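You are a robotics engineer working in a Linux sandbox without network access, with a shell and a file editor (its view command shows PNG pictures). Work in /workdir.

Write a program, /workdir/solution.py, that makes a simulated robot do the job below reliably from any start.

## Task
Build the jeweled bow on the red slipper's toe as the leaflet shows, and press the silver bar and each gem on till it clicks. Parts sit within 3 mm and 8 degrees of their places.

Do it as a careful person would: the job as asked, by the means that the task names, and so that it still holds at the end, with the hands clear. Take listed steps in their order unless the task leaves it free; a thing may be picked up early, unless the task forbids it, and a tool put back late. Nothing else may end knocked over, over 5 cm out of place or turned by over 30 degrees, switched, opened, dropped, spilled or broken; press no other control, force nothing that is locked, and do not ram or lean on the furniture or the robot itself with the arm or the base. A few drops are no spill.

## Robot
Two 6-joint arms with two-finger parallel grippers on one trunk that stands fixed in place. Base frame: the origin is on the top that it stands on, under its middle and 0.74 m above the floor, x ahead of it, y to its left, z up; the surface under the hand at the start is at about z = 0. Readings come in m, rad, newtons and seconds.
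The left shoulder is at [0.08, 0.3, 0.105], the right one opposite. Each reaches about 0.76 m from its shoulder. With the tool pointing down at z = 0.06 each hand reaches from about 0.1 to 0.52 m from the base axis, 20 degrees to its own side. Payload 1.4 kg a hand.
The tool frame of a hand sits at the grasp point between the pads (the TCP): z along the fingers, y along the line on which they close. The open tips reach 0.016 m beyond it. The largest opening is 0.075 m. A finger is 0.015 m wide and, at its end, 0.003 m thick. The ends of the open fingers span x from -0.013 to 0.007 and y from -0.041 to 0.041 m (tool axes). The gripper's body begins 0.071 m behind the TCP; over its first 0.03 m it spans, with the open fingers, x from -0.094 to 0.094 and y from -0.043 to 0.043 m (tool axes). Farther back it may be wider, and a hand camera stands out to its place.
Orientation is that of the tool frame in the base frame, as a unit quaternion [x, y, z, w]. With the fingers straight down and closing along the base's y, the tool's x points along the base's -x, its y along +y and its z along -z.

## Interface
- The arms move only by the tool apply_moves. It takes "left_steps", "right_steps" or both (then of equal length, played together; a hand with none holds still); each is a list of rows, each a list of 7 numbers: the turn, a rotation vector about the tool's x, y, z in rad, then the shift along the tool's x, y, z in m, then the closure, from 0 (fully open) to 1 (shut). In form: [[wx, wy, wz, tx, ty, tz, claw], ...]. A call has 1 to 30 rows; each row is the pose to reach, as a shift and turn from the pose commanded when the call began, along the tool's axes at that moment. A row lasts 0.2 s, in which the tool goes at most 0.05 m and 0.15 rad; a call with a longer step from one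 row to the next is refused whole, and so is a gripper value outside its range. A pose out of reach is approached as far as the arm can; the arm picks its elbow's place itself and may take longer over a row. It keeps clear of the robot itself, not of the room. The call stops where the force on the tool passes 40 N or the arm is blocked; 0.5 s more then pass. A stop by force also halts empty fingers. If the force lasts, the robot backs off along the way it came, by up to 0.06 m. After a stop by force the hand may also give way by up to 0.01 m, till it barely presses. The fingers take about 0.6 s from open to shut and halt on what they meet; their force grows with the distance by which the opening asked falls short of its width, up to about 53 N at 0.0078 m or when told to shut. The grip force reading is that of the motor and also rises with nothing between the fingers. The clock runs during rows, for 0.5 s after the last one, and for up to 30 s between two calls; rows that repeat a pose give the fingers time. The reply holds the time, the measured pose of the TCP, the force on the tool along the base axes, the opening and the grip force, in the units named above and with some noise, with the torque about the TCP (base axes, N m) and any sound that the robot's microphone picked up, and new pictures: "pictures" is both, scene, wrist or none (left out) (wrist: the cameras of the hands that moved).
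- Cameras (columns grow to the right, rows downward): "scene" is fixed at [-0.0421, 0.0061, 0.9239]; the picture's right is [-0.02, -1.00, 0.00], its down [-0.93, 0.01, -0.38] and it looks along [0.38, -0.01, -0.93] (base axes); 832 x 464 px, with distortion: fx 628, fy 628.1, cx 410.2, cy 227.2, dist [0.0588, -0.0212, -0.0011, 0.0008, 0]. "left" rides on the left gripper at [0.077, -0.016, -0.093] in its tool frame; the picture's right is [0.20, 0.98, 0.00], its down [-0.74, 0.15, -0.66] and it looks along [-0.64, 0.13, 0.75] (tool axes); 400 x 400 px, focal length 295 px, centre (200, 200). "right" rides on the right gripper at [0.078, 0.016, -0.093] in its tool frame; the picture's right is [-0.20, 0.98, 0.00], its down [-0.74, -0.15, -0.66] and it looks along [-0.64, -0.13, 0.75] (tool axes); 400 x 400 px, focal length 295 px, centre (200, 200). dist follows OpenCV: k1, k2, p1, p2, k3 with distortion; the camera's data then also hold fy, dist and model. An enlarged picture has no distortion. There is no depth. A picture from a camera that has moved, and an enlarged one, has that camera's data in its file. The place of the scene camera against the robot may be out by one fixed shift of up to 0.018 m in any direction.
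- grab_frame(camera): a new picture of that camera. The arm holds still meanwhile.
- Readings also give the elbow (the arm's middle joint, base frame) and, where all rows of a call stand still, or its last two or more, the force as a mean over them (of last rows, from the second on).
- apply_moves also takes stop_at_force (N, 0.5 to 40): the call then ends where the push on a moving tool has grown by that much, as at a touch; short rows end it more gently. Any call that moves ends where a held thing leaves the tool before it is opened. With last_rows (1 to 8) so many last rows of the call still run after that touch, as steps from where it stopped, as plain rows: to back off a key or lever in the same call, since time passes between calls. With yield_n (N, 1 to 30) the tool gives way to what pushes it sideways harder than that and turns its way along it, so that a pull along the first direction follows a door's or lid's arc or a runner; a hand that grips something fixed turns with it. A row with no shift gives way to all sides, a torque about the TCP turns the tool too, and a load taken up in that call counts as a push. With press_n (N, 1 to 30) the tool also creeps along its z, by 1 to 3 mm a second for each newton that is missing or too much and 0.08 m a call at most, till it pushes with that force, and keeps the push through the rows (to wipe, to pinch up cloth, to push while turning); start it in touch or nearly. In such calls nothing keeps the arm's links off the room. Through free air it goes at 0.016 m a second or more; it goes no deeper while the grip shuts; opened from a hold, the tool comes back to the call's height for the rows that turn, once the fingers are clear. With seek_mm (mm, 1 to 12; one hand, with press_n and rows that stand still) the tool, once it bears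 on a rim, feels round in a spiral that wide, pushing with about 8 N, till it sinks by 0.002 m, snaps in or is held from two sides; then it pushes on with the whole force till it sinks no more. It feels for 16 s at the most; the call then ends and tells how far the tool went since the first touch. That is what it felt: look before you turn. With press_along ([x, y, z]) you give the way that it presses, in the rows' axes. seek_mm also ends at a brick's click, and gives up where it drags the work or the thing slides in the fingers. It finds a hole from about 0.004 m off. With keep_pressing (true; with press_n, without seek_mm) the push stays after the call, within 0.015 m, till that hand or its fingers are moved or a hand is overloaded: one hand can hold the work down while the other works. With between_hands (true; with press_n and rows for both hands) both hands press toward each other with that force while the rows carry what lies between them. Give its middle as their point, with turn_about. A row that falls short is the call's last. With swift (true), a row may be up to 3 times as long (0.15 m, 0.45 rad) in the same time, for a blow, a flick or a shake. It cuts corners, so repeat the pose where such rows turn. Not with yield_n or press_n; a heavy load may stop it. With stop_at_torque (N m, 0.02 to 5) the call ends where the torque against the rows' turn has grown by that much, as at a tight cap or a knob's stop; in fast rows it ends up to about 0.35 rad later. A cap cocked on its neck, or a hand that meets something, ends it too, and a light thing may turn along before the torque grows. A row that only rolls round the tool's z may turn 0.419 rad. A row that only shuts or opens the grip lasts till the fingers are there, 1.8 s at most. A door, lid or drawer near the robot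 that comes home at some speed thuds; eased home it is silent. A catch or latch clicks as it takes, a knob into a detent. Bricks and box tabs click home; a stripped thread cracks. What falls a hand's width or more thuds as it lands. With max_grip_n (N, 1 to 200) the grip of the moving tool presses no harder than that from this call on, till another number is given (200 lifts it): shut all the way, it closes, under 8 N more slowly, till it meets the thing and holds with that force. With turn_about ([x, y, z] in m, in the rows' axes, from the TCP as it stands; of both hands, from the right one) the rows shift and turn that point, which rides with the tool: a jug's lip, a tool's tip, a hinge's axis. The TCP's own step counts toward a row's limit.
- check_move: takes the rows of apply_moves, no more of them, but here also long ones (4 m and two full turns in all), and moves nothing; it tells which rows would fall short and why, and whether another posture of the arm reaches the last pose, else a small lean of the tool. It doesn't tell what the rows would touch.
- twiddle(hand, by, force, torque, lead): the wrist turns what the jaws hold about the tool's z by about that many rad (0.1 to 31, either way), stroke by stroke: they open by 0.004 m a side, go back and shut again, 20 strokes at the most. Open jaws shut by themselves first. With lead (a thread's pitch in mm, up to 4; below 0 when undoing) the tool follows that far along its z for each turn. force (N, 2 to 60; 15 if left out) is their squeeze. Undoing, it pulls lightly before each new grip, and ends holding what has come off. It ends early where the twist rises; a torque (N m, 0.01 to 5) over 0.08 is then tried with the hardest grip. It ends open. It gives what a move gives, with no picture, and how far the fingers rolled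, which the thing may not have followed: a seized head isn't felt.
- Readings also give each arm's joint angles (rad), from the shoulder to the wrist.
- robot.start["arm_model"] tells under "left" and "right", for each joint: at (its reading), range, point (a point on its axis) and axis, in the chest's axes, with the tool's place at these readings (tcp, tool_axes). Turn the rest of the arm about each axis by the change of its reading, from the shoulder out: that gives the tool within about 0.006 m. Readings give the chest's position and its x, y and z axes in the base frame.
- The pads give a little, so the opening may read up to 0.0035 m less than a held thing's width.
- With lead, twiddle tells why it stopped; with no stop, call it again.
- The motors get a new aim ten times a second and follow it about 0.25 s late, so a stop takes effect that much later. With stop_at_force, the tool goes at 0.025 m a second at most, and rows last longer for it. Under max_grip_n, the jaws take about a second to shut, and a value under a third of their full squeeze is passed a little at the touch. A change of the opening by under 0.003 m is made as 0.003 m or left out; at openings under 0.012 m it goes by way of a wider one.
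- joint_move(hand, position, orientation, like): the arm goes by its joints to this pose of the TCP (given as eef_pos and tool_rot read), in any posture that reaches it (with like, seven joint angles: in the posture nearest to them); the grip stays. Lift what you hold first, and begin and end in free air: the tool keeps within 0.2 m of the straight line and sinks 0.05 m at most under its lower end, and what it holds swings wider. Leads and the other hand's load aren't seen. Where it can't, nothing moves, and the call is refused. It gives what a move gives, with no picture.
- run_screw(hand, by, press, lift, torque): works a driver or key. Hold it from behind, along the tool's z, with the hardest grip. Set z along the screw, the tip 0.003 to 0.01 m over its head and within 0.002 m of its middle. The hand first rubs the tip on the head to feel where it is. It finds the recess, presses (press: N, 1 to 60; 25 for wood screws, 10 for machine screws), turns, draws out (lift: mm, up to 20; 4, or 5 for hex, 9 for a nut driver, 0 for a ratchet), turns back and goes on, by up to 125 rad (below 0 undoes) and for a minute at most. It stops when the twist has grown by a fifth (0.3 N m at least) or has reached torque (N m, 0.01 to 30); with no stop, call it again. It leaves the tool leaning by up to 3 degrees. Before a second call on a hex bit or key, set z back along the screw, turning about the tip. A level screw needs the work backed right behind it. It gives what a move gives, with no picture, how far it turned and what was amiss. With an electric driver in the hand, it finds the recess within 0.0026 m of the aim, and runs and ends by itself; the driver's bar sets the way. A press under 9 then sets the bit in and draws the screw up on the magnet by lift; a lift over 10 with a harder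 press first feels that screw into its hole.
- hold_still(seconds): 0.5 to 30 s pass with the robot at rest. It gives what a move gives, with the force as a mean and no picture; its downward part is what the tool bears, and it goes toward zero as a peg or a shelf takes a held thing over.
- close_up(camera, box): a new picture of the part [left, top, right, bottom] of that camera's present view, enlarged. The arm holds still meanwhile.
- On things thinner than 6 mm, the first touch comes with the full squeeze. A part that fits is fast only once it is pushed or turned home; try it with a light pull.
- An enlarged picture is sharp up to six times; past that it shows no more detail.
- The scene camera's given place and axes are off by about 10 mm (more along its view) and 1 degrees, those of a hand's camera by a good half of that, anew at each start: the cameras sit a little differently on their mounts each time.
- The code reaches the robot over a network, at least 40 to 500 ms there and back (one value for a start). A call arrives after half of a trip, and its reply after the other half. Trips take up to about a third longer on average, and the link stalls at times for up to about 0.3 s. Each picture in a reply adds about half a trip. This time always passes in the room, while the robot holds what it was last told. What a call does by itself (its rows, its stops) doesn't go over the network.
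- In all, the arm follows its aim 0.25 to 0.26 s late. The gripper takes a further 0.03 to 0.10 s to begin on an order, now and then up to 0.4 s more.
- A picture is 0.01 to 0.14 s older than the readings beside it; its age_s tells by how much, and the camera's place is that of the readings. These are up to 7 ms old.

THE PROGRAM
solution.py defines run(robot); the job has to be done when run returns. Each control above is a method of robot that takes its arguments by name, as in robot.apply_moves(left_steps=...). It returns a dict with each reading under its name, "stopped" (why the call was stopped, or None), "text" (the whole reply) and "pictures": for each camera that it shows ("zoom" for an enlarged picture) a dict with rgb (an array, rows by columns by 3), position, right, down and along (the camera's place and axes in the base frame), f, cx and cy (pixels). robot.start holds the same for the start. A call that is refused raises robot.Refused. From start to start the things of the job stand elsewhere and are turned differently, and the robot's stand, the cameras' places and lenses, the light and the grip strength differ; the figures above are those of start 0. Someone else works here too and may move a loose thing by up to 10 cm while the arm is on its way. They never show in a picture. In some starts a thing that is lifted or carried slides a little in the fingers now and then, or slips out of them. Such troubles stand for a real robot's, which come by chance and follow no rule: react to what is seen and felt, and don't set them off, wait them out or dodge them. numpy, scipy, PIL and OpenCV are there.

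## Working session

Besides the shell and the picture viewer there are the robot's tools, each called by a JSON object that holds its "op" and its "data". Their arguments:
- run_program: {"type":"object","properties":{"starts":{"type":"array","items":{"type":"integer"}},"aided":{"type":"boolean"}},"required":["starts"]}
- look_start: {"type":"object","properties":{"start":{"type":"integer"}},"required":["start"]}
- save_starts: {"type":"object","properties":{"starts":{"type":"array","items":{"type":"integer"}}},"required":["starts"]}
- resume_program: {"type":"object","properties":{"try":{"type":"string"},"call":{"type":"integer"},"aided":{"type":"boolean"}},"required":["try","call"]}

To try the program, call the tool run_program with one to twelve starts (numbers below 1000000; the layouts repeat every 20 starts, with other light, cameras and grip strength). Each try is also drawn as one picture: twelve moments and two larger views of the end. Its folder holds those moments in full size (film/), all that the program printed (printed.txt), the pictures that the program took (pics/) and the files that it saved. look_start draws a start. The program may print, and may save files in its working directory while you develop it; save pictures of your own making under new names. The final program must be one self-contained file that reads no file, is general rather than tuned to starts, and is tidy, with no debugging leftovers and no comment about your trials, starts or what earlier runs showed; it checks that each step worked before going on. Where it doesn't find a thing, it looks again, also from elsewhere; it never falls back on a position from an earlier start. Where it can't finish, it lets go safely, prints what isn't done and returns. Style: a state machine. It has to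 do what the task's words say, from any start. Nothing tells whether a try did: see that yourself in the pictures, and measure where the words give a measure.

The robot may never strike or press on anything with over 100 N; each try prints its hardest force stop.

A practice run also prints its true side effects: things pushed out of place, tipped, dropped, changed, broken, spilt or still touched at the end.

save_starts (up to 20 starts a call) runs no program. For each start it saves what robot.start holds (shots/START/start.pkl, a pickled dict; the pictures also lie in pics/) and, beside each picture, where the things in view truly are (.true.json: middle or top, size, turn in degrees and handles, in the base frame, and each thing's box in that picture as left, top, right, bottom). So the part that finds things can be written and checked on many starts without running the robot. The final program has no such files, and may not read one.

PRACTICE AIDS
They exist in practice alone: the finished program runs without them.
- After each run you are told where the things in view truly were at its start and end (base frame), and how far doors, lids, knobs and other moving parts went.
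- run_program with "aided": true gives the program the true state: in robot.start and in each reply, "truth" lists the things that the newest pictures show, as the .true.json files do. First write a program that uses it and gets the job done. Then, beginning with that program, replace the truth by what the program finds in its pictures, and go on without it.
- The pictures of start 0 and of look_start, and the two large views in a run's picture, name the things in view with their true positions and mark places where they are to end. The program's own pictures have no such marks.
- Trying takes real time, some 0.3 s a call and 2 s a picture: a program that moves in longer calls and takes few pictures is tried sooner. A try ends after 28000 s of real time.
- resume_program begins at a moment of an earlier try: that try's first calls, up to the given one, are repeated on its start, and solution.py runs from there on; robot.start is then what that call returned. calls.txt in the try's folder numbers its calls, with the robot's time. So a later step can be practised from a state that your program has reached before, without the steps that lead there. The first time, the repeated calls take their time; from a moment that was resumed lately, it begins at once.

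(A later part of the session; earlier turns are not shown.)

```bash
cd /workdir && cat src/d_track.py src/e_find.py
```

```text
# ---------------------------------------------------------------- measuring outlines

class View:
    """A picture; `pose` is where the robot says that its camera is."""

    def __init__(self, picture):
        self.rgb = np.asarray(picture["rgb"], np.float32)
        self.f = float(picture["f"])
        self.centre = np.array([picture["cx"], picture["cy"]], float) - 0.5
        self.size = np.array(self.rgb.shape[1::-1])
        axes = np.array([picture["right"], picture["down"], picture["along"]], float).T
        self.pose = frame(rot(rotvec(axes)), picture["position"])
        self.level = float(np.median(self.rgb))
        self.set_white(np.ones(3))

    def set_white(self, white):
        self.white, self.cache = white, {}

    def features(self, blur):
        """Shares of red, green and blue and the logarithm of the brightness."""
        if blur not in self.cache:
            c = cv2.GaussianBlur(self.rgb, (0, 0), blur) / self.white.astype(np.float32) + 5
            total = c.sum(2, keepdims=True)
            self.cache[blur] = np.dstack([c / total, np.log(total)])
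        return self.cache[blur]

    def project(self, X):
        return self.centre + self.f * X[..., :2] / np.maximum(X[..., 2:], 1e-6)

    def rays(self, uv):
        uv = np.asarray(uv, float)
        return np.concatenate([(uv - self.centre) / self.f, np.ones(uv.shape[:-1] + (1,))], -1)

    def holds(self, uv, border=0):
        return np.all((uv >= border) & (uv <= self.size - 1 - border), -1)


def sample(image, uv):
    uv = uv.astype(np.float32)
    return cv2.remap(image, uv[..., 0], uv[..., 1], cv2.INTER_LINEAR, borderMode=cv2.BORDER_REPLICATE)


def cast(scene, rays):
    """First hits of camera rays on a list of (shape, pose in the camera's frame)."""
    depth, paint = np.full(len(rays), np.inf), np.full(len(rays), PAINT["other"])
    for shape, T in scene:
        t, p = shape.cast(inv(T)[:3, 3], rays @ T[:3, :3])
        nearer = t < depth
        depth[nearer], paint[nearer] = t[nearer], p[nearer]
    return depth, paint


def contrast_table():
    """For each pair of paints: how the features should step, how they are weighed, and
    whether the step may go either way."""
    n = len(TINT)
    change, weight, either = np.zeros((n, n, 4)), np.zeros((n, n, 4)), np.zeros((n, n), bool)
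    change[..., :3] = TINT[:, None] - TINT[None]
    weight[np.linalg.norm(change, axis=2) > 0.08, :3] = 1

    def by_brightness(a, b, amount, tint=0.0):
        for i, j, s in ((PAINT[a], PAINT[b], 1), (PAINT[b], PAINT[a], -1)):
            change[i, j, 3], weight[i, j] = s * amount, (tint, tint, tint, 0.2)

    for name in ("board", "pad", "wood", "paper", "other", "silver"):
        by_brightness("finger", name, -0.8)
    by_brightness("pad", "board", 0.18, tint=1.0)
    by_brightness("silver", "board", 0.2)
    by_brightness("silver", "pad", 0.2)
    for name in ("board", "pad"):
        either[PAINT["silver"], PAINT[name]] = either[PAINT[name], PAINT["silver"]] = True
    for name in TINTS:
        if name != "finger":
            weight[PAINT["other"], PAINT[name]] = weight[PAINT[name], PAINT["other"]] = 0
    return change, weight, either


CHANGE, WEIGHT, EITHER = contrast_table()


class Outline:
    """Points on the visible outline of `parts`, (shape, pose in the frame T) each."""

    def __init__(self, view, T, parts, others, count=250, gap=3.0):
        scene = [(s, T @ P) for s, P in parts] + list(others)
        ends, out, paint, part, sides = [], [], [], [], []
        for k, (shape, P) in enumerate(parts):
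            C = T @ P
            slant = np.einsum("efk,ek->ef", shape.faces, unit(inv(C)[:3, 3] - shape.ends[:, 0]))
            low, high, glossy = slant.min(1), slant.max(1), shape.gloss > 0
            level = np.abs(shape.faces[..., 2]).max(1) > 0.99
            crease = glossy & level & (low > 0) & (low < 0.36)
            rim = crease | (low <= 0) & (high > 0.14 * glossy)
            sides.append(shape.gloss * np.c_[low * crease, high * (high < 0.45)][rim])
            ends.append(carry(C, shape.ends[rim]))
            out.append(shape.faces[rim].sum(1) @ C[:3, :3].T)
            paint.append(shape.paint[shape.owner[rim]])
            part.append(np.full(rim.sum(), k))
        ends, out, paint, part, sides = map(np.concatenate, (ends, out, paint, part, sides))
        uv = view.project(ends)
        length = np.linalg.norm(uv[:, 1] - uv[:, 0], axis=1)
        seen = (ends[..., 2].min(1) > 0.02) & view.holds(uv.mean(1), -length[:, None] / 2)
        run = np.r_[0, np.cumsum(length * seen)]
        spacing = max(2.0, run[-1] / (3 * count))
        at = np.arange(spacing / 2, run[-1], spacing)
        e = np.searchsorted(run, at, side="right") - 1
        X = ends[e, 0] + ((at - run[e]) / length[e])[:, None] * (ends[e, 1] - ends[e, 0])
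        along = unit(uv[e, 1] - uv[e, 0])
        n = np.c_[along[:, 1], -along[:, 0]]
        plane = np.cross(ends[e, 0], ends[e, 1])
        n *= np.sign(np.sum(plane[:, :2] * n, 1) * np.sum(plane * out[e], 1))[:, None]
        u, inner = view.project(X), paint[e]
        keep = view.holds(u, 4)
        X, u, n, inner, part = X[keep], u[keep], n[keep], inner[keep], part[e][keep]
        sides = sides[e][keep] * view.f / X[:, 2:]
        beyond = u + 1.1 * sides[:, :1] * n
        depth, found = cast(scene, view.rays(np.vstack([u - gap * n, u - 0.1 * n, beyond + 0.1 * n, beyond + gap * n])))
        depth, found = depth.reshape(4, -1), found.reshape(4, -1)
        outer = found[3]
        keep = ((found[0] == inner) & (depth[1] > X[:, 2] - 0.004) & (depth[2] > X[:, 2] - 0.0005)
                & (found[2] != inner) & (TINT_GAP[found[2], outer] < 0.08) & WEIGHT[inner, outer].any(1))
        keep = np.flatnonzero(keep)
        keep = keep[np.linspace(0, len(keep) - 1, min(len(keep), count)).astype(int)]
        self.view, self.T = view, T
        self.X, self.u, self.n = carry(inv(T), X[keep]), u[keep], n[keep]
        self.inner, self.outer, self.part = inner[keep], outer[keep], part[keep]
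        self.leeway = np.where(sides[keep].max(1) > 3, 0.6 * sides[keep].max(1), np.inf)
        self.weight = WEIGHT[self.inner, self.outer]
        self.change = CHANGE[self.inner, self.outer] * self.weight

    def jacobian(self, T):
        """The points in the picture, and how they move with a small step of the frame T."""
        C = carry(T, self.X)
        D = np.zeros((len(C), 2, 3))
        D[:, 0, 0] = D[:, 1, 1] = 1
        D[:, :, 2] = -C[:, :2] / C[:, 2:]
        D = (D * (self.view.f / C[:, 2])[:, None, None]) @ T[:3, :3]
        return self.view.project(C), np.concatenate([np.cross(self.X[:, None], D), D], 2)

    def likeness(self, jump):
        """How well steps in the features (points by trials by 4) match: about 1 if they do."""
        size = np.linalg.norm(self.change, axis=1)[:, None]
        jump = jump * self.weight[:, None] / size[..., None]
        share = np.einsum("ptk,pk->pt", jump, self.change / size)
        astray = np.sqrt(np.maximum(np.sum(jump * jump, 2) - share ** 2, 0))
        either = EITHER[self.inner, self.outer][:, None]
        return np.where(either, np.abs(share), share) - 1.2 * astray

    def snap(self, reach):
        """Finds each point's edge in the picture, within `reach` px along its normal."""
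        view, w = self.view, 6
        s = np.arange(-2 * int(reach + 1) - w - 6, 2 * int(reach + 1) + w + 7) / 2
        uv = self.u[:, None] + s[:, None] * self.n[:, None]
        total = np.cumsum(sample(view.features(0.6), uv), 1)
        jump = (total[:, w:-w - 1] - total[:, :-2 * w - 1] - total[:, 2 * w + 1:] + total[:, w + 1:-w]) / w
        where = s[w + 1:-w]
        like = self.likeness(jump) * view.holds(uv[:, w + 1:-w], 2)
        peak = np.zeros_like(like, bool)
        peak[:, 5:-5] = (like[:, 5:-5] >= like[:, 4:-6]) & (like[:, 5:-5] >= like[:, 6:-4])
        merit = np.minimum(like, 1.0) * peak * (np.abs(where) < self.leeway[:, None]) / (1 + (where / reach) ** 2)
        best, rows = merit.argmax(1), np.arange(len(merit))
        self.found = merit[rows, best] > 0.18
        a, b = TINT[self.inner], TINT[self.outer]
        swap = (np.linalg.norm(a - 1 / 3, axis=1) < np.linalg.norm(b - 1 / 3, axis=1))[:, None]
        plain = unit(np.where(swap, a, b))
        channel = (a - b) - plain * np.sum((a - b) * plain, 1, keepdims=True)
        channel = np.where(self.weight[:, 3:] > 0, np.sign(jump[rows, best, 3:]), channel)
        level = np.einsum("psk,pk->ps", sample(view.rgb, uv) / view.white, channel)
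        near = np.clip(best, 5, len(where) - 6)[:, None] + w + 1 + np.arange(-4, 5)
        slope = np.maximum(level[rows[:, None], near - 1] - level[rows[:, None], near + 1], 1e-6) ** 2
        self.edge = self.u + self.n * (np.sum(slope * s[near], 1) / slope.sum(1))[:, None]


TINT_GAP = np.linalg.norm(TINT[:, None] - TINT[None], axis=2)


class Fit:
    """A measured pose: the share of the outline that was found, its length in px, and the
    information that it gives on a step of the pose."""

    def __init__(self, T, share=0.0, points=0, information=np.zeros((6, 6)), outlines=()):
        self.T, self.share, self.points = T, share, points
        self.information, self.outlines = information, outlines


def spread(turn, shift):
    """The prior of a pose: columns are its independent errors, from sizes in degrees and mm."""
    return np.diag(np.r_[np.broadcast_to(turn, 3) * DEG, np.broadcast_to(shift, 3) * MM])


def search(view, T, prior, parts, others):
    """The error within the prior at which the outline matches best, by shrinking random trials."""
    rng = np.random.default_rng(0)
    z, scatter = np.zeros(prior.shape[1]), np.eye(prior.shape[1]) * 1.2
    for _ in range(7):
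        P = T @ step(prior @ z)
        line = Outline(view, P, parts, others, count=140)
        if len(line.X) < 8:
            break
        J = line.jacobian(P)[1] @ prior
        size = np.sqrt(np.mean(np.sum(np.einsum("pk,pkz->pz", line.n, J @ scatter) ** 2, 1)))
        if size < 1.5:
            break
        trials = rng.standard_normal((900, len(z))) @ scatter.T
        trials[0] = 0
        uv = line.u[:, None] + np.einsum("pkz,tz->ptk", J, trials)
        blur = 1.0 if size < 6 else 2.0 if size < 14 else 3.5
        image, across = view.features(blur), line.n[:, None] * (1 + 1.4 * blur)
        like = line.likeness(sample(image, uv - across) - sample(image, uv + across))
        score = np.mean(np.clip(like, 0, 0.8) * view.holds(uv), 0) - 0.002 * np.sum((z + trials) ** 2, 1)
        best = trials[np.argsort(-score)[:25]]
        z = z + best[0]
        around = best - best[0]
        scatter = np.linalg.cholesky(0.5 * around.T @ around / len(best) + 0.03 * scatter @ scatter.T)
    return z


def measure(views, T, prior, parts, others=(), wide=True):
    """Fits the pose T (in the camera's frame) that carries `parts` to pictures from one place. Blur
    may swell or shrink a whole outline a little; that is fitted along and then dropped."""
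    z = search(views[0], T, prior, parts, others) if wide else np.zeros(prior.shape[1])
    P, lines, swell = T @ step(prior @ z), [], 0.0
    rounds = [(views[:1], 7), (views[:1], 4)] + [(views, 5)] * (len(views) > 1) + [(views, 3)]
    for some, reach in rounds:
        lines = [line for line in (Outline(v, P, parts, others) for v in some) if len(line.X)]
        if not lines:
            return Fit(T)
        for line in lines:
            line.snap(reach)
        for loose in (0.5 * reach, 0.3 * reach, 0.9, 0.9):
            information, pull = np.diag([0.0] * 6 + [1]), np.zeros(7)
            for line in lines:
                u, J = line.jacobian(P)
                scale = MM * line.view.f / carry(P, line.X)[:, 2]
                J = np.c_[np.einsum("pk,pkx->px", line.n, J), np.hypot(0.25, 0.08 * scale)]
                miss, noise = np.sum(line.n * (line.edge - u), 1), np.hypot(0.4, 0.06 * scale)
                line.miss = miss - swell * J[:, 6]
                line.good = line.found & (np.abs(line.miss) < 3 * noise)
                weight = line.found / (1 + (line.miss / (2 * noise * loose)) ** 2) ** 2 / noise ** 2
                weight *= min(1.0, 50 / max(line.found.sum(), 1))
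                information += J.T @ (J * weight[:, None])
                pull += J.T @ (weight * miss)
            swell, share = pull[6] / information[6, 6], information[:6, 6] / information[6, 6]
            information, pull = information[:6, :6] - np.outer(share, information[6, :6]), pull[:6] - share * pull[6]
            z = z + np.linalg.solve(prior.T @ information @ prior + np.eye(len(z)), prior.T @ pull - z)
            P = T @ step(prior @ z)
    good = np.concatenate([line.good for line in lines])
    return Fit(P, good.mean(), good.sum(), information, lines)


# ---------------------------------------------------------------- finding things anywhere

def resemblance(view, paint, blur):
    """For each pixel, how much it looks like the paint: 0 to 1."""
    shares = view.features(blur)[..., :3]
    warmth = shares[..., 0] - shares[..., 2]
    if paint == "wood":
        return np.clip((warmth - 0.05) / 0.08, 0, 1) * (warmth < 0.38)
    if paint in ("board", "paper"):
        bright = view.features(blur)[..., 3] > np.log(1.0 if paint == "board" else 1.6) + np.log(view.level)
        return np.clip(2 - np.linalg.norm(shares - TINT[PAINT[paint]], axis=2) / 0.05, 0, 1) * bright
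    return np.clip(2 - np.linalg.norm(shares - TINT[PAINT[paint]], axis=2) / 0.12, 0, 1)


def best_place(view, T, marks, places):
    """The place (x, y, yaw, in the frame T of the camera's) at which the marks, points for each
    paint, fall best on their colours; and that score, 0 to 1."""
    score = np.zeros(len(places))
    c, s = np.cos(places[:, 2:]), np.sin(places[:, 2:])
    for paint, X in marks:
        image = np.pad(resemblance(view, paint, 2.0), 1)
        there = np.stack([places[:, :1] + c * X[:, 0] - s * X[:, 1],
                          places[:, 1:2] + s * X[:, 0] + c * X[:, 1], 0 * c + X[:, 2]], -1)
        uv = np.clip(view.project(carry(T, there)) + 1.5, 0, view.size + 1).astype(int)
        score += image[uv[..., 1], uv[..., 0]].mean(1) / len(marks)
    x, y, yaw = places[score.argmax()]
    return flat(x, y, 0, yaw), score.max()


def top_points(scene, paint, count, reach=(0.14, 0.3)):
    """Points of that paint on the things of the scene, as seen from high above."""
    above = frame(np.diag([1.0, -1, -1]), (0, 0, 5))
    xy = grid(*(np.arange(-r, r, 0.006) for r in reach))
    rays = np.c_[xy / 5, np.ones(len(xy))]
    depth, found = cast([(shape, above @ T) for shape, T in scene], rays)
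    X = carry(above, (rays * np.minimum(depth, 9)[:, None])[found == PAINT[paint]])
    return X[np.random.default_rng(0).permutation(len(X))[:count]]


def balance(view, T, scene):
    """Takes the board's grey as white, if enough of it is in view."""
    uv = grid(*(np.linspace(4, n - 5, 36) for n in view.size))
    paint = cast([(shape, T @ P) for shape, P in scene], view.rays(uv))[1]
    colours = sample(view.rgb, uv[None])[0]
    for name in ("board", "pad"):
        seen = colours[(paint == PAINT[name]) & (colours.max(1) < 253) & (colours.sum(1) > 120)]
        if len(seen) >= 30:
            white = np.median(seen / seen.sum(1, keepdims=True), 0) / TINT[PAINT[name]]
            if np.abs(white / view.white - 1).max() < 0.25:
                view.set_white(white)
            return


def find_board(view, kit):
    """The board's pose in the frame of the scene camera; `kit` is what should lie on it."""
    pixels = view.rgb.reshape(-1, 3)
    pixels = pixels[pixels.max(1) < 253]
    white = pixels[np.argsort(pixels.min(1))[-len(pixels) // 20:]].mean(0)
    view.set_white(3 * white / white.sum() * [0.96, 1, 1.04])
    scene = kit + [(TABLE, np.eye(4))]
    marks = [(paint, top_points(scene, paint, 30)) for paint in ("red", "gold", "blue", "board", "wood")]
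    places = grid(np.arange(0.15, 0.6, 0.015), np.arange(-0.5, 0.5, 0.015), np.arange(-180, 180, 6) * DEG)
    T = inv(view.pose) @ best_place(view, inv(view.pose), marks, places)[0]
    fit = Fit(T)
    for prior in (spread((1, 1, 2.5), (10, 10, 10)), spread(1, 4)):
        balance(view, fit.T, scene)
        fit = measure([view], fit.T, prior, scene)
    return fit


def find_leaflet(view, T, others):
    """The leaflet's pose in the board's frame, which is at T in the camera's."""
    face = grid([0.004, 0.015, 0.05], np.linspace(-0.2, 0.2, 11))
    marks = [("paper", np.c_[face[:, 0] * 0.7, face[:, 1], face[:, 0] + 0.002]),
             ("wood", np.vstack([grid([-0.005, -0.012], np.linspace(-0.2, 0.2, 9), [0]),
                                 grid([-0.005, 0.02], [-0.23, -0.22, 0.22, 0.23], [0])]))]
    places = grid(np.arange(0.13, 0.22, 0.004), np.arange(-0.3, 0.3, 0.008), np.arange(-12, 13, 1.5) * DEG)
    place = best_place(view, T, marks, places)[0]
    others = [(shape, T @ P) for shape, P in others]
    fit = measure([view], T @ place, spread((0, 0, 1), (3, 8, 0)), [(LEAFLET, np.eye(4))], others)
    fit.T = inv(T) @ fit.T
    return fit
```

```bash
cd /workdir && cat src/f_world.py src/g_arm.py
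```

```text
# ---------------------------------------------------------------- what is where

class Trouble(Exception):
    """A step did not work as it should."""


class Kind:
    """A sort of part: its shape and colour, in how many turns it fits its seat, how far it goes
    down once it has met its pins or socket, and whether it clicks there."""

    def __init__(self, name, shape, paint, turns, depth, clicks=False):
        self.name, self.shape, self.paint = name, shape, paint
        self.turns, self.depth, self.clicks = turns, depth * MM, clicks
        self.gem = name.endswith("gem")


RIBBON = Kind("ribbon", ribbon_shape(), "blue", 1, 22)
LARGE_BOW = Kind("large bow", bow_shape(13, 60, 29, 7, "red"), "red", 2, 17)
SMALL_BOW = Kind("small bow", bow_shape(12, 50, 20, 6, "gold"), "gold", 2, 10)
BAR = Kind("silver bar", bar_shape(), "silver", 2, 4, clicks=True)
RED_GEM = Kind("red gem", square_gem_shape(), "red", 4, 2.5, clicks=True)
GREEN_GEM = Kind("green gem", round_gem_shape(7, "green"), "green", 24, 2.5, clicks=True)
BLUE_GEM = Kind("blue gem", round_gem_shape(6.5, "blue"), "blue", 24, 2.5, clicks=True)

# The leaflet's steps: the part, and its seat across and above the plate (gems: the bar) in mm.
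STEPS = [(RIBBON, 0, 0), (LARGE_BOW, 0, 5), (SMALL_BOW, 0, 12), (BAR, 0, 18), (RED_GEM, 0, 5.5),
         (GREEN_GEM, 19.4, 5.5), (GREEN_GEM, -19.4, 5.5), (BLUE_GEM, 37.2, 5.5), (BLUE_GEM, -37.2, 5.5)]


class Thing:
    """A part. T is its pose in the board's frame, or None while it is held or lost; `sure` tells
    whether that pose was measured from near by."""

    def __init__(self, kind, T=None):
        self.kind, self.shape, self.T = kind, kind.shape, T
        self.sure = self.seated = False

    def middle(self):
        return carry(self.T, self.shape.middle)


class World:
    """Everything but the robot, in the board's frame: x toward the heel, z up from the table.
    It begins with the kit as its holders lay it out."""

    def __init__(self):
        self.base = None
        self.plate = flat(-0.062, 0, 0.062)
        self.leaflet = flat(0.15, 0)
        self.things = [Thing(RIBBON, flat(-0.045, 0.125, 0.02)), Thing(LARGE_BOW, flat(0.065, 0.19, 0.02)),
                       Thing(SMALL_BOW, flat(0.075, -0.19, 0.02)), Thing(BAR, flat(-0.05, 0.22, 0.02, np.pi / 2))]

    def fixed(self):
        return [(BOARD, np.eye(4)), (TABLE, np.eye(4))]

    def stack(self, without=()):
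        return [(SLIPPER, self.plate)] + [(t.shape, t.T) for t in self.things if t.seated and t not in without]

    def loose(self, without=()):
        return [(t.shape, t.T) for t in self.things if t.T is not None and not t.seated and t not in without]

    def scene(self, without=()):
        return self.fixed() + self.stack(without) + self.loose(without) + [(LEAFLET, self.leaflet)]

    def move_stack(self, plate):
        for thing in self.things:
            if thing.seated:
                thing.T = plate @ inv(self.plate) @ thing.T
        self.plate = plate

    def seat(self, step_number):
        kind, across, above = STEPS[step_number]
        under = self.plate
        if kind.gem:
            under = next(t.T for t in self.things if t.kind is BAR)
            under = under @ flat(0, 0, 0, np.pi * (under[0, 0] < 0))
        return under @ flat(0, across * MM, above * MM)

    def clearance(self, X, radius, without=()):
        """How near the balls at X (any number of sets of them) come to anything."""
        scene = self.scene(without) + [(LEAFLET, self.leaflet @ flat(0, y)) for y in (-0.13, 0.13)]
        gaps = np.min([shape.distance(carry(inv(T), X.reshape(-1, 3))) for shape, T in scene], 0)
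        return (gaps.reshape(X.shape[:-1]) - radius).min(-1)

    def floor(self, X):
        """The height of the table, board or pad under these points."""
        eye = np.array([0, 0, 50.0])
        rays = np.atleast_2d(X) * [1, 1, 0] - eye
        return 50 * (1 - cast([(shape, shifted(T, -eye)) for shape, T in self.fixed()], rays)[0])

# ---------------------------------------------------------------- one arm

def edge_points(shape, spacing):
    """Points along a shape's edges."""
    points = [np.linspace(a, b, int(np.linalg.norm(b - a) / spacing) + 2) for a, b in shape.ends]
    points = np.vstack(points)
    return points[np.unique(np.round(points / (0.7 * spacing)), axis=0, return_index=True)[1]]


def finger_points():
    """Points that fill the outline of the finger on the side of +y."""
    cuts = np.array([(16, -5.6, 5.4, 0, 2.8), (2.3, -17.7, 5.5, 0, 5.2), (-11.2, -29.4, 5.5, 0.8, 7.6),
                     (-45, -59.7, 7.2, 2.8, 20), (-53, -94, 9, 2.8, 25)])
    points = []
    for z in (16, 13, 10, 6, 1, -5, -12, -22, -34, -45, -53):
        a, b, inner, outer = (np.interp(-z, -cuts[:, 0], c) for c in cuts.T[1:])
        points.append(grid(np.linspace(a, b, 4 if z > 8 else 6), [inner, outer], [z]))
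    return np.vstack(points) * MM


FINGER_POINTS = finger_points()
FINGER_MARGIN = np.interp(FINGER_POINTS[:, 2], [-0.02, 0.004], [0.003, 0])
PALM_POINTS = grid(np.linspace(-92, 8, 6), np.linspace(-40, 40, 4), [-60, -95]) * MM
OPENING = 0.075
TIP = 0.016

# What makes the true tool differ from the readings: the stand (6), the joints' zeros (6), their
# sag under the hand's weight (6) and their play (6), the tool's seat (6), and a rest (6) that
# holds only near one posture.
ERROR_MEAN = np.r_[np.zeros(12), 0, 0.02, 0.02, 0.2, 0.05, 0, np.array([2.7, 0.6, 0.2, 0.5, 1, 1.1]) * MM,
                   np.zeros(12)]
ERROR_SIZE = np.r_[0.015, 0.015, 0.025, 0.018, 0.018, 0.006, [0.025] * 6, 1e-6, 0.04, 0.04, 0.1, 0.1, 0.05,
                   np.array([1.2, 0.6, 0.6, 0.8, 1, 1]) * MM, [0.006] * 3, [0.0015] * 3,
                   [0.002] * 3, [0.0005] * 3]
DEAD_BAND = np.array([6, 12, 14, 12, 8, 10]) * MM
SHIVER = np.array([15, 21, 21, 24, 24, 21]) * MM


class Arm:
    """Moves one hand by true poses in the board's frame; it learns its own errors from its camera."""

    def __init__(self, robot, side, world):
        self.robot, self.side, self.world = robot, side, world
        self.chain = Chain(robot.start, side)
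        self.errors, self.doubt = ERROR_MEAN.copy(), np.diag(ERROR_SIZE ** 2)
        self.slack = np.zeros(6)
        self.read(robot.start)
        self.aim, self.opening = self.reading, OPENING
        self.posture = self.q
        self.mount = inv(self.reading) @ View(robot.start["pictures"][side]).pose
        self.white = np.ones(3)
        self.held, self.grip = None, None
        self.other = None

    # ----- readings and the true pose

    def read(self, reply):
        get = lambda key: reply[f"{self.side}_{key}"]
        self.reading = frame(Rotation.from_quat(get("tool_rot")).as_matrix(), get("eef_pos"))
        self.q = self.chain.inverse(self.reading)
        self.width, self.force = get("width"), np.array(get("wrist_force"))

    def stand(self):
        about = frame(None, self.chain.base)
        return self.world.base @ about @ step(self.errors[:6]) @ inv(about)

    def foot(self):
        return carry(self.stand(), self.chain.base)

    def sag(self, q):
        return -self.chain.jacobian(q, carry(self.chain.forward(q), [-0.04, 0, -0.13]))[5]

    def bend(self, q):
        e = self.errors
        return e[6:12] + e[12:18] * self.sag(q) - e[18:24] * self.slack

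    def seat(self):
        return step(self.errors[24:30] + self.errors[30:])

    def pose(self, q=None):
        q = self.q if q is None else q
        return self.stand() @ self.chain.forward(q + self.bend(q)) @ self.seat()

    def camera(self):
        return self.pose() @ self.mount

    def joints(self, T):
        """The readings at which the tool truly is at T; for a stack of poses, roughly."""
        true = self.chain.inverse(inv(self.stand()) @ T @ inv(self.seat()))
        q = true - self.bend(self.q)
        return true - self.bend(q) if q.ndim == 1 and np.isfinite(q).all() else q

    def room(self, q):
        """How far the nearest joint is from its stop; negative out of reach."""
        room = np.minimum(q - self.chain.range[:, 0], self.chain.range[:, 1] - q)
        room[..., 2] -= 0.3
        return np.nan_to_num(room.min(-1), nan=-1.0)

    def sensitivity(self):
        """How the errors move the camera, in its own axes."""
        flange = self.chain.forward(self.q) @ self.mount
        J = np.kron(np.eye(2), flange[:3, :3].T) @ self.chain.jacobian(self.q, flange[:3, 3])
        tool = adjoint(inv(self.mount))
        stand = adjoint(inv(flange) @ frame(None, self.chain.base))
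        return np.hstack([stand, J, J * self.sag(self.q), -J * self.slack, tool, tool])

    def forget(self):
        """Lets the part of the errors fade that holds only near the last posture."""
        keep = np.r_[np.ones(30), np.full(6, np.exp(-np.abs(self.q - self.posture).sum() / 0.8 - 0.05))]
        self.errors *= keep
        self.doubt = self.doubt * np.outer(keep, keep) + np.diag((1 - keep ** 2) * ERROR_SIZE ** 2)
        self.posture = self.q

    def learn(self, camera, information):
        """Takes in a measured pose of the camera."""
        H = self.sensitivity()
        floor = np.diag(np.r_[[0.001] * 3, [0.0002] * 3] ** 2)
        S = H @ self.doubt @ H.T + floor
        gain = self.doubt @ H.T @ np.linalg.solve(np.eye(6) + information @ S, information)
        for _ in range(2):
            before = self.errors if _ == 0 else before
            self.errors = before + gain @ (unstep(inv(self.camera()) @ camera) + H @ (self.errors - before))
        self.doubt = self.doubt - gain @ H @ self.doubt
        self.doubt = (self.doubt + self.doubt.T) / 2

    # ----- the arm's own bulk

    def balls(self, q, T, opening):
        """Balls that fill the hand at T, what it holds, the wrist and the forearm."""
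        finger = FINGER_POINTS + [0, opening / 2, 0]
        lens = carry(self.mount, [0, 0, -0.012])
        groups = [(finger, FINGER_MARGIN), (finger * [1, -1, 1], FINGER_MARGIN), (PALM_POINTS, 0.006), ([lens], 0.022),
                  (np.linspace(lens, [-0.02, 0, -0.125], 5), 0.01), ([[-0.044, 0, -0.13]], 0.04)]
        if self.held:
            groups.append((carry(self.grip, edge_points(self.held.shape, 0.006)), 0))
        groups = [(carry(T, X), r) for X, r in groups]
        axis, point = self.chain.axes(q)
        wrist = carry(self.chain.forward(q), self.chain.wrist)
        links = np.vstack([wrist + 0.06 * axis[4], np.linspace(point[3], point[2], 6)])
        groups.append((carry(T @ inv(self.chain.forward(q)), links), 0.042))
        return np.vstack([X for X, _ in groups]), np.concatenate([np.broadcast_to(r, len(X)) for X, r in groups])

    def trunk(self, q):
        """Balls that fill the foot and the upper arm."""
        point = self.chain.axes(q)[1]
        return carry(self.stand(), np.vstack([np.linspace(self.chain.base * [1, 1, 0], point[1], 4),
                                              np.linspace(point[1], point[2], 8)]))

    def clearance(self, path, opening=None, without=()):
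        """How near the arm comes to anything in each of these postures."""
        opening = self.width if opening is None else opening
        sets = [self.balls(q, self.pose(q), opening) for q in path]
        X, radius = np.array([s[0] for s in sets]), sets[0][1]
        gaps = self.world.clearance(X, radius, without)
        other, size = self.other.balls(self.other.q, self.other.pose(), self.other.width)
        post = carry(self.world.base, np.linspace([0, 0, 0], [-0.06, 0, 0.4], 8))
        fixed = np.vstack([other[::7], other[-15:], self.other.trunk(self.other.q), post])
        for k, q in enumerate(path):
            own = np.linalg.norm(X[k, :-6, None] - self.trunk(q), axis=2).min(1) - radius[:-6] - 0.033
            near = np.linalg.norm(X[k, :, None] - fixed, axis=2).min(1) - radius - 0.06
            gaps[k] = min(gaps[k], own.min(), near.min())
        return gaps

    # ----- moving

    def play(self, path, opening=None, **options):
        """Sends postures as rows. Returns the last reply."""
        self.opening = self.opening if opening is None else opening
        claw = float(np.clip(1 - self.opening / OPENING, 0, 1))
        for first in range(0, len(path), 30):
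            some, before = path[first:first + 30], self.q
            poses = [self.chain.forward(q) for q in some]
            rows = [[*map(float, unstep(inv(self.aim) @ T)), claw] for T in poses]
            wanted = {k: v for k, v in options.items() if k != "pictures" or first + 30 >= len(path)}
            reply = self.robot.apply_moves(**{f"{self.side}_steps": rows}, **wanted)
            self.read(reply)
            lost = reply["stopped"] or "press_n" in options or apart(self.reading, poses[-1])[0] > 0.03
            self.aim = self.reading if lost else poses[-1]
            for q, band in [(q, DEAD_BAND) for q in some if not lost] + [(self.q, 0)]:
                moved = np.clip(before, q - band, q + band) - before
                self.slack = np.clip(self.slack + moved * (np.abs(moved) > 0.0015) / 0.002, -1, 1)
                before = before + moved
            if reply["stopped"]:
                break
        return reply

    def sweep(self, corners, pace=1.0):
        """Rows through these postures, easing in and out at each."""
        path = []
        for a, b in zip(corners, corners[1:]):
            poses = [self.chain.forward(q) for q in np.linspace(a, b, 4)]
            length, turn = np.sum([apart(A, B) for A, B in zip(poses, poses[1:])], 0)
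            rows = int(max(length / 0.028, turn / 0.085, np.abs(b - a).max() / 0.085) / pace) + 2
            path += [a + (b - a) * (1 - np.cos(np.pi * k / rows)) / 2 for k in range(1, rows + 1)]
        return path

    def aimed(self):
        return self.chain.inverse(self.aim)

    def raised(self, T, height):
        """A posture above T, leaning outward as far as the wrist needs."""
        T = shifted(T, UP * max(height - T[2, 3], 0))
        across = np.cross(unit((T[:3, 3] - self.foot()) * [1, 1, 0]), UP)
        q = self.joints(np.array([frame(rot(across * a) @ T[:3, :3], T[:3, 3]) for a in np.arange(0, 1, 0.08)]))
        good = np.flatnonzero(self.room(q) > 0.03)
        return [q[good[0]]] if len(good) else []

    def route(self, goal, opening):
        """Postures on a way to the goal that keeps clear of everything."""
        start, ends = self.q, (self.pose(), self.pose(goal))
        need = min(0.014, 0.8 * self.clearance([start, goal], opening).min())
        ways = [[]]
        for height in (0.09, 0.125, 0.16):
            up, over = (self.raised(T, height) for T in ends)
            inward = [shifted(T, (self.foot() - T[:3, 3]) * [0.25, 0.25, 0]) for T in ends]
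            back, near = (self.raised(T, height) for T in inward)
            ways += [up, over, up + over, back + over, up + near, back + near, up + back + near + over]
        best = None
        for way in ways:
            corners = [start] + way + [goal]
            gap = 1.0
            for a, b in zip(corners, corners[1:]):
                steps = int(max(apart(self.chain.forward(a), self.chain.forward(b))[0] / 0.02,
                                np.abs(b - a).max() / 0.15)) + 3
                gap = min(gap, self.clearance(np.linspace(a, b, steps), opening).min())
                if best and gap < best[0]:
                    break
            if best is None or gap > best[0]:
                best = gap, corners
            if gap >= need:
                break
        if best[0] < min(need, 0.003):
            raise Trouble(f"the {self.side} arm has no free way")
        return best[1]

    def travel(self, T, opening=None, **options):
        goal = self.joints(T)
        if self.room(goal) < 0:
            raise Trouble(f"the {self.side} arm cannot reach there")
        corners = self.route(goal, max(self.width, opening or 0))
        reply = self.play(self.sweep([self.aimed()] + corners[1:]) + [goal], opening, **options)
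        if reply["stopped"]:
            raise Trouble(f"the {self.side} arm was stopped on its way")
        return reply

    def straight(self, T, pace, hold):
        """Postures on the straight line to T, at about `pace` metres a row."""
        A, B = self.aim, self.chain.forward(self.joints(T))
        length, turn = apart(A, B)
        rows = int(max(length / pace, turn / 0.04)) + 1
        shares = (1 - np.cos(np.pi * np.minimum(np.arange(1, rows + hold + 1) / rows, 1))) / 2
        path = self.chain.inverse(np.array([between(A, B, s) for s in shares]))
        if self.room(path).min() < 0:
            raise Trouble(f"the {self.side} arm cannot reach there")
        return path

    def line(self, T, pace=0.008, opening=None, **options):
        if self.room(self.joints(T)) < 0:
            raise Trouble(f"the {self.side} arm cannot reach there")
        return self.play(list(self.straight(T, pace, 1)), opening, **options)

    def settle(self, T, pace=0.005, touching=False, **options):
        """Goes straight to T with a shiver that dies away, which frees the joints from their
        friction and centres their play. The shiver is signed so as to move the fingertips least."""
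        if self.room(self.joints(T)) < 0:
            raise Trouble(f"the {self.side} arm cannot reach there")
        self.slack = np.zeros(6)
        path = self.straight(T, pace, 9)
        shivers = grid(*[(1, -1)] * 6) * SHIVER
        J = self.chain.jacobian(path[-1], carry(self.chain.forward(path[-1]), [0, 0, TIP]))[3:]
        shiver = shivers[np.linalg.norm(shivers @ J.T, axis=1).argmin()]
        left = np.arange(len(path))[::-1]
        reply = self.play(list(path + np.outer((-1.0) ** left * np.minimum(left / 9, 1), shiver)), **options)
        self.slack = np.zeros(6)
        if reply["stopped"]:
            raise Trouble(f"the {self.side} hand met something")
        if not touching:
            self.aim = between(self.aim, self.reading, 0.9 if apart(self.aim, self.reading)[0] > 0.002 else 0.35)
        return reply

    # ----- seeing

    def view_of(self, picture):
        view = View(picture)
        view.set_white(self.white)
        return view

    def hand(self):
        """The hand and what it holds, in the camera's frame."""
        parts = hand_parts(self.width) + ([(self.held.shape, self.grip)] if self.held else [])
        return [(shape, inv(self.mount) @ T) for shape, T in parts]

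    def around(self, without=()):
        """All that the camera should see, in its frame."""
        T = inv(self.camera())
        return [(shape, T @ P) for shape, P in self.world.scene(without)] + self.hand()

    def close_up(self, view, X, margin=1.25):
        """An enlarged picture of these points of the camera's frame."""
        uv = np.clip(view.project(X), 0, view.size)
        side = int(np.clip(margin * np.ptp(uv, axis=0).max(), 67, view.size.min()))
        corner = np.clip((uv.min(0) + uv.max(0) - side) / 2, 0, view.size - side).astype(int)
        box = [int(v) for v in (*corner, *(corner + side))]
        return self.view_of(self.robot.close_up(camera=self.side, box=box)["pictures"]["zoom"])

    def find_fingers(self):
        """Measures where the camera truly sits, from the fingers at two openings."""
        prior = spread(0.6, 6)
        for k, opening in enumerate((OPENING, 0.025)):
            picture = self.play([self.aimed()] * 4, opening, pictures="wrist")["pictures"][self.side]
            view = View(picture)
            if k == 0:
                self.mount = inv(self.reading) @ view.pose
            fit = measure([view], inv(self.mount), prior, hand_parts(self.width))
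            if fit.share < 0.5:
                raise Trouble(f"the {self.side} camera does not show its fingers")
            self.mount = inv(fit.T)
            prior = np.linalg.cholesky(np.linalg.inv(np.linalg.inv(prior @ prior.T) + fit.information / 2))

    def look(self, reply=None, without=()):
        """Takes a picture and corrects the arm's errors by the board's and slipper's outlines."""
        reply = reply or self.robot.grab_frame(camera=self.side)
        view = self.view_of(reply["pictures"][self.side])
        self.forget()
        camera, H = self.camera(), self.sensitivity()
        prior = adjoint(camera) @ np.linalg.cholesky(H @ self.doubt @ H.T)
        T, world = inv(camera), self.world
        balance(view, T, world.scene() + [(shape, camera @ P) for shape, P in self.hand()])
        self.white = view.white
        rough = measure([view], T, 1.3 * prior, world.scene(without), self.hand())
        others = [(shape, rough.T @ P) for shape, P in world.scene(without)[2:]] + self.hand()
        fit = measure([view], rough.T, 1.3 * prior, world.fixed(), others, wide=False)
        view.located = fit.share > 0.55 and fit.points >= 30
        if view.located:
            back = adjoint(inv(fit.T))
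            self.learn(inv(fit.T), back.T @ fit.information @ back)
        return view
```

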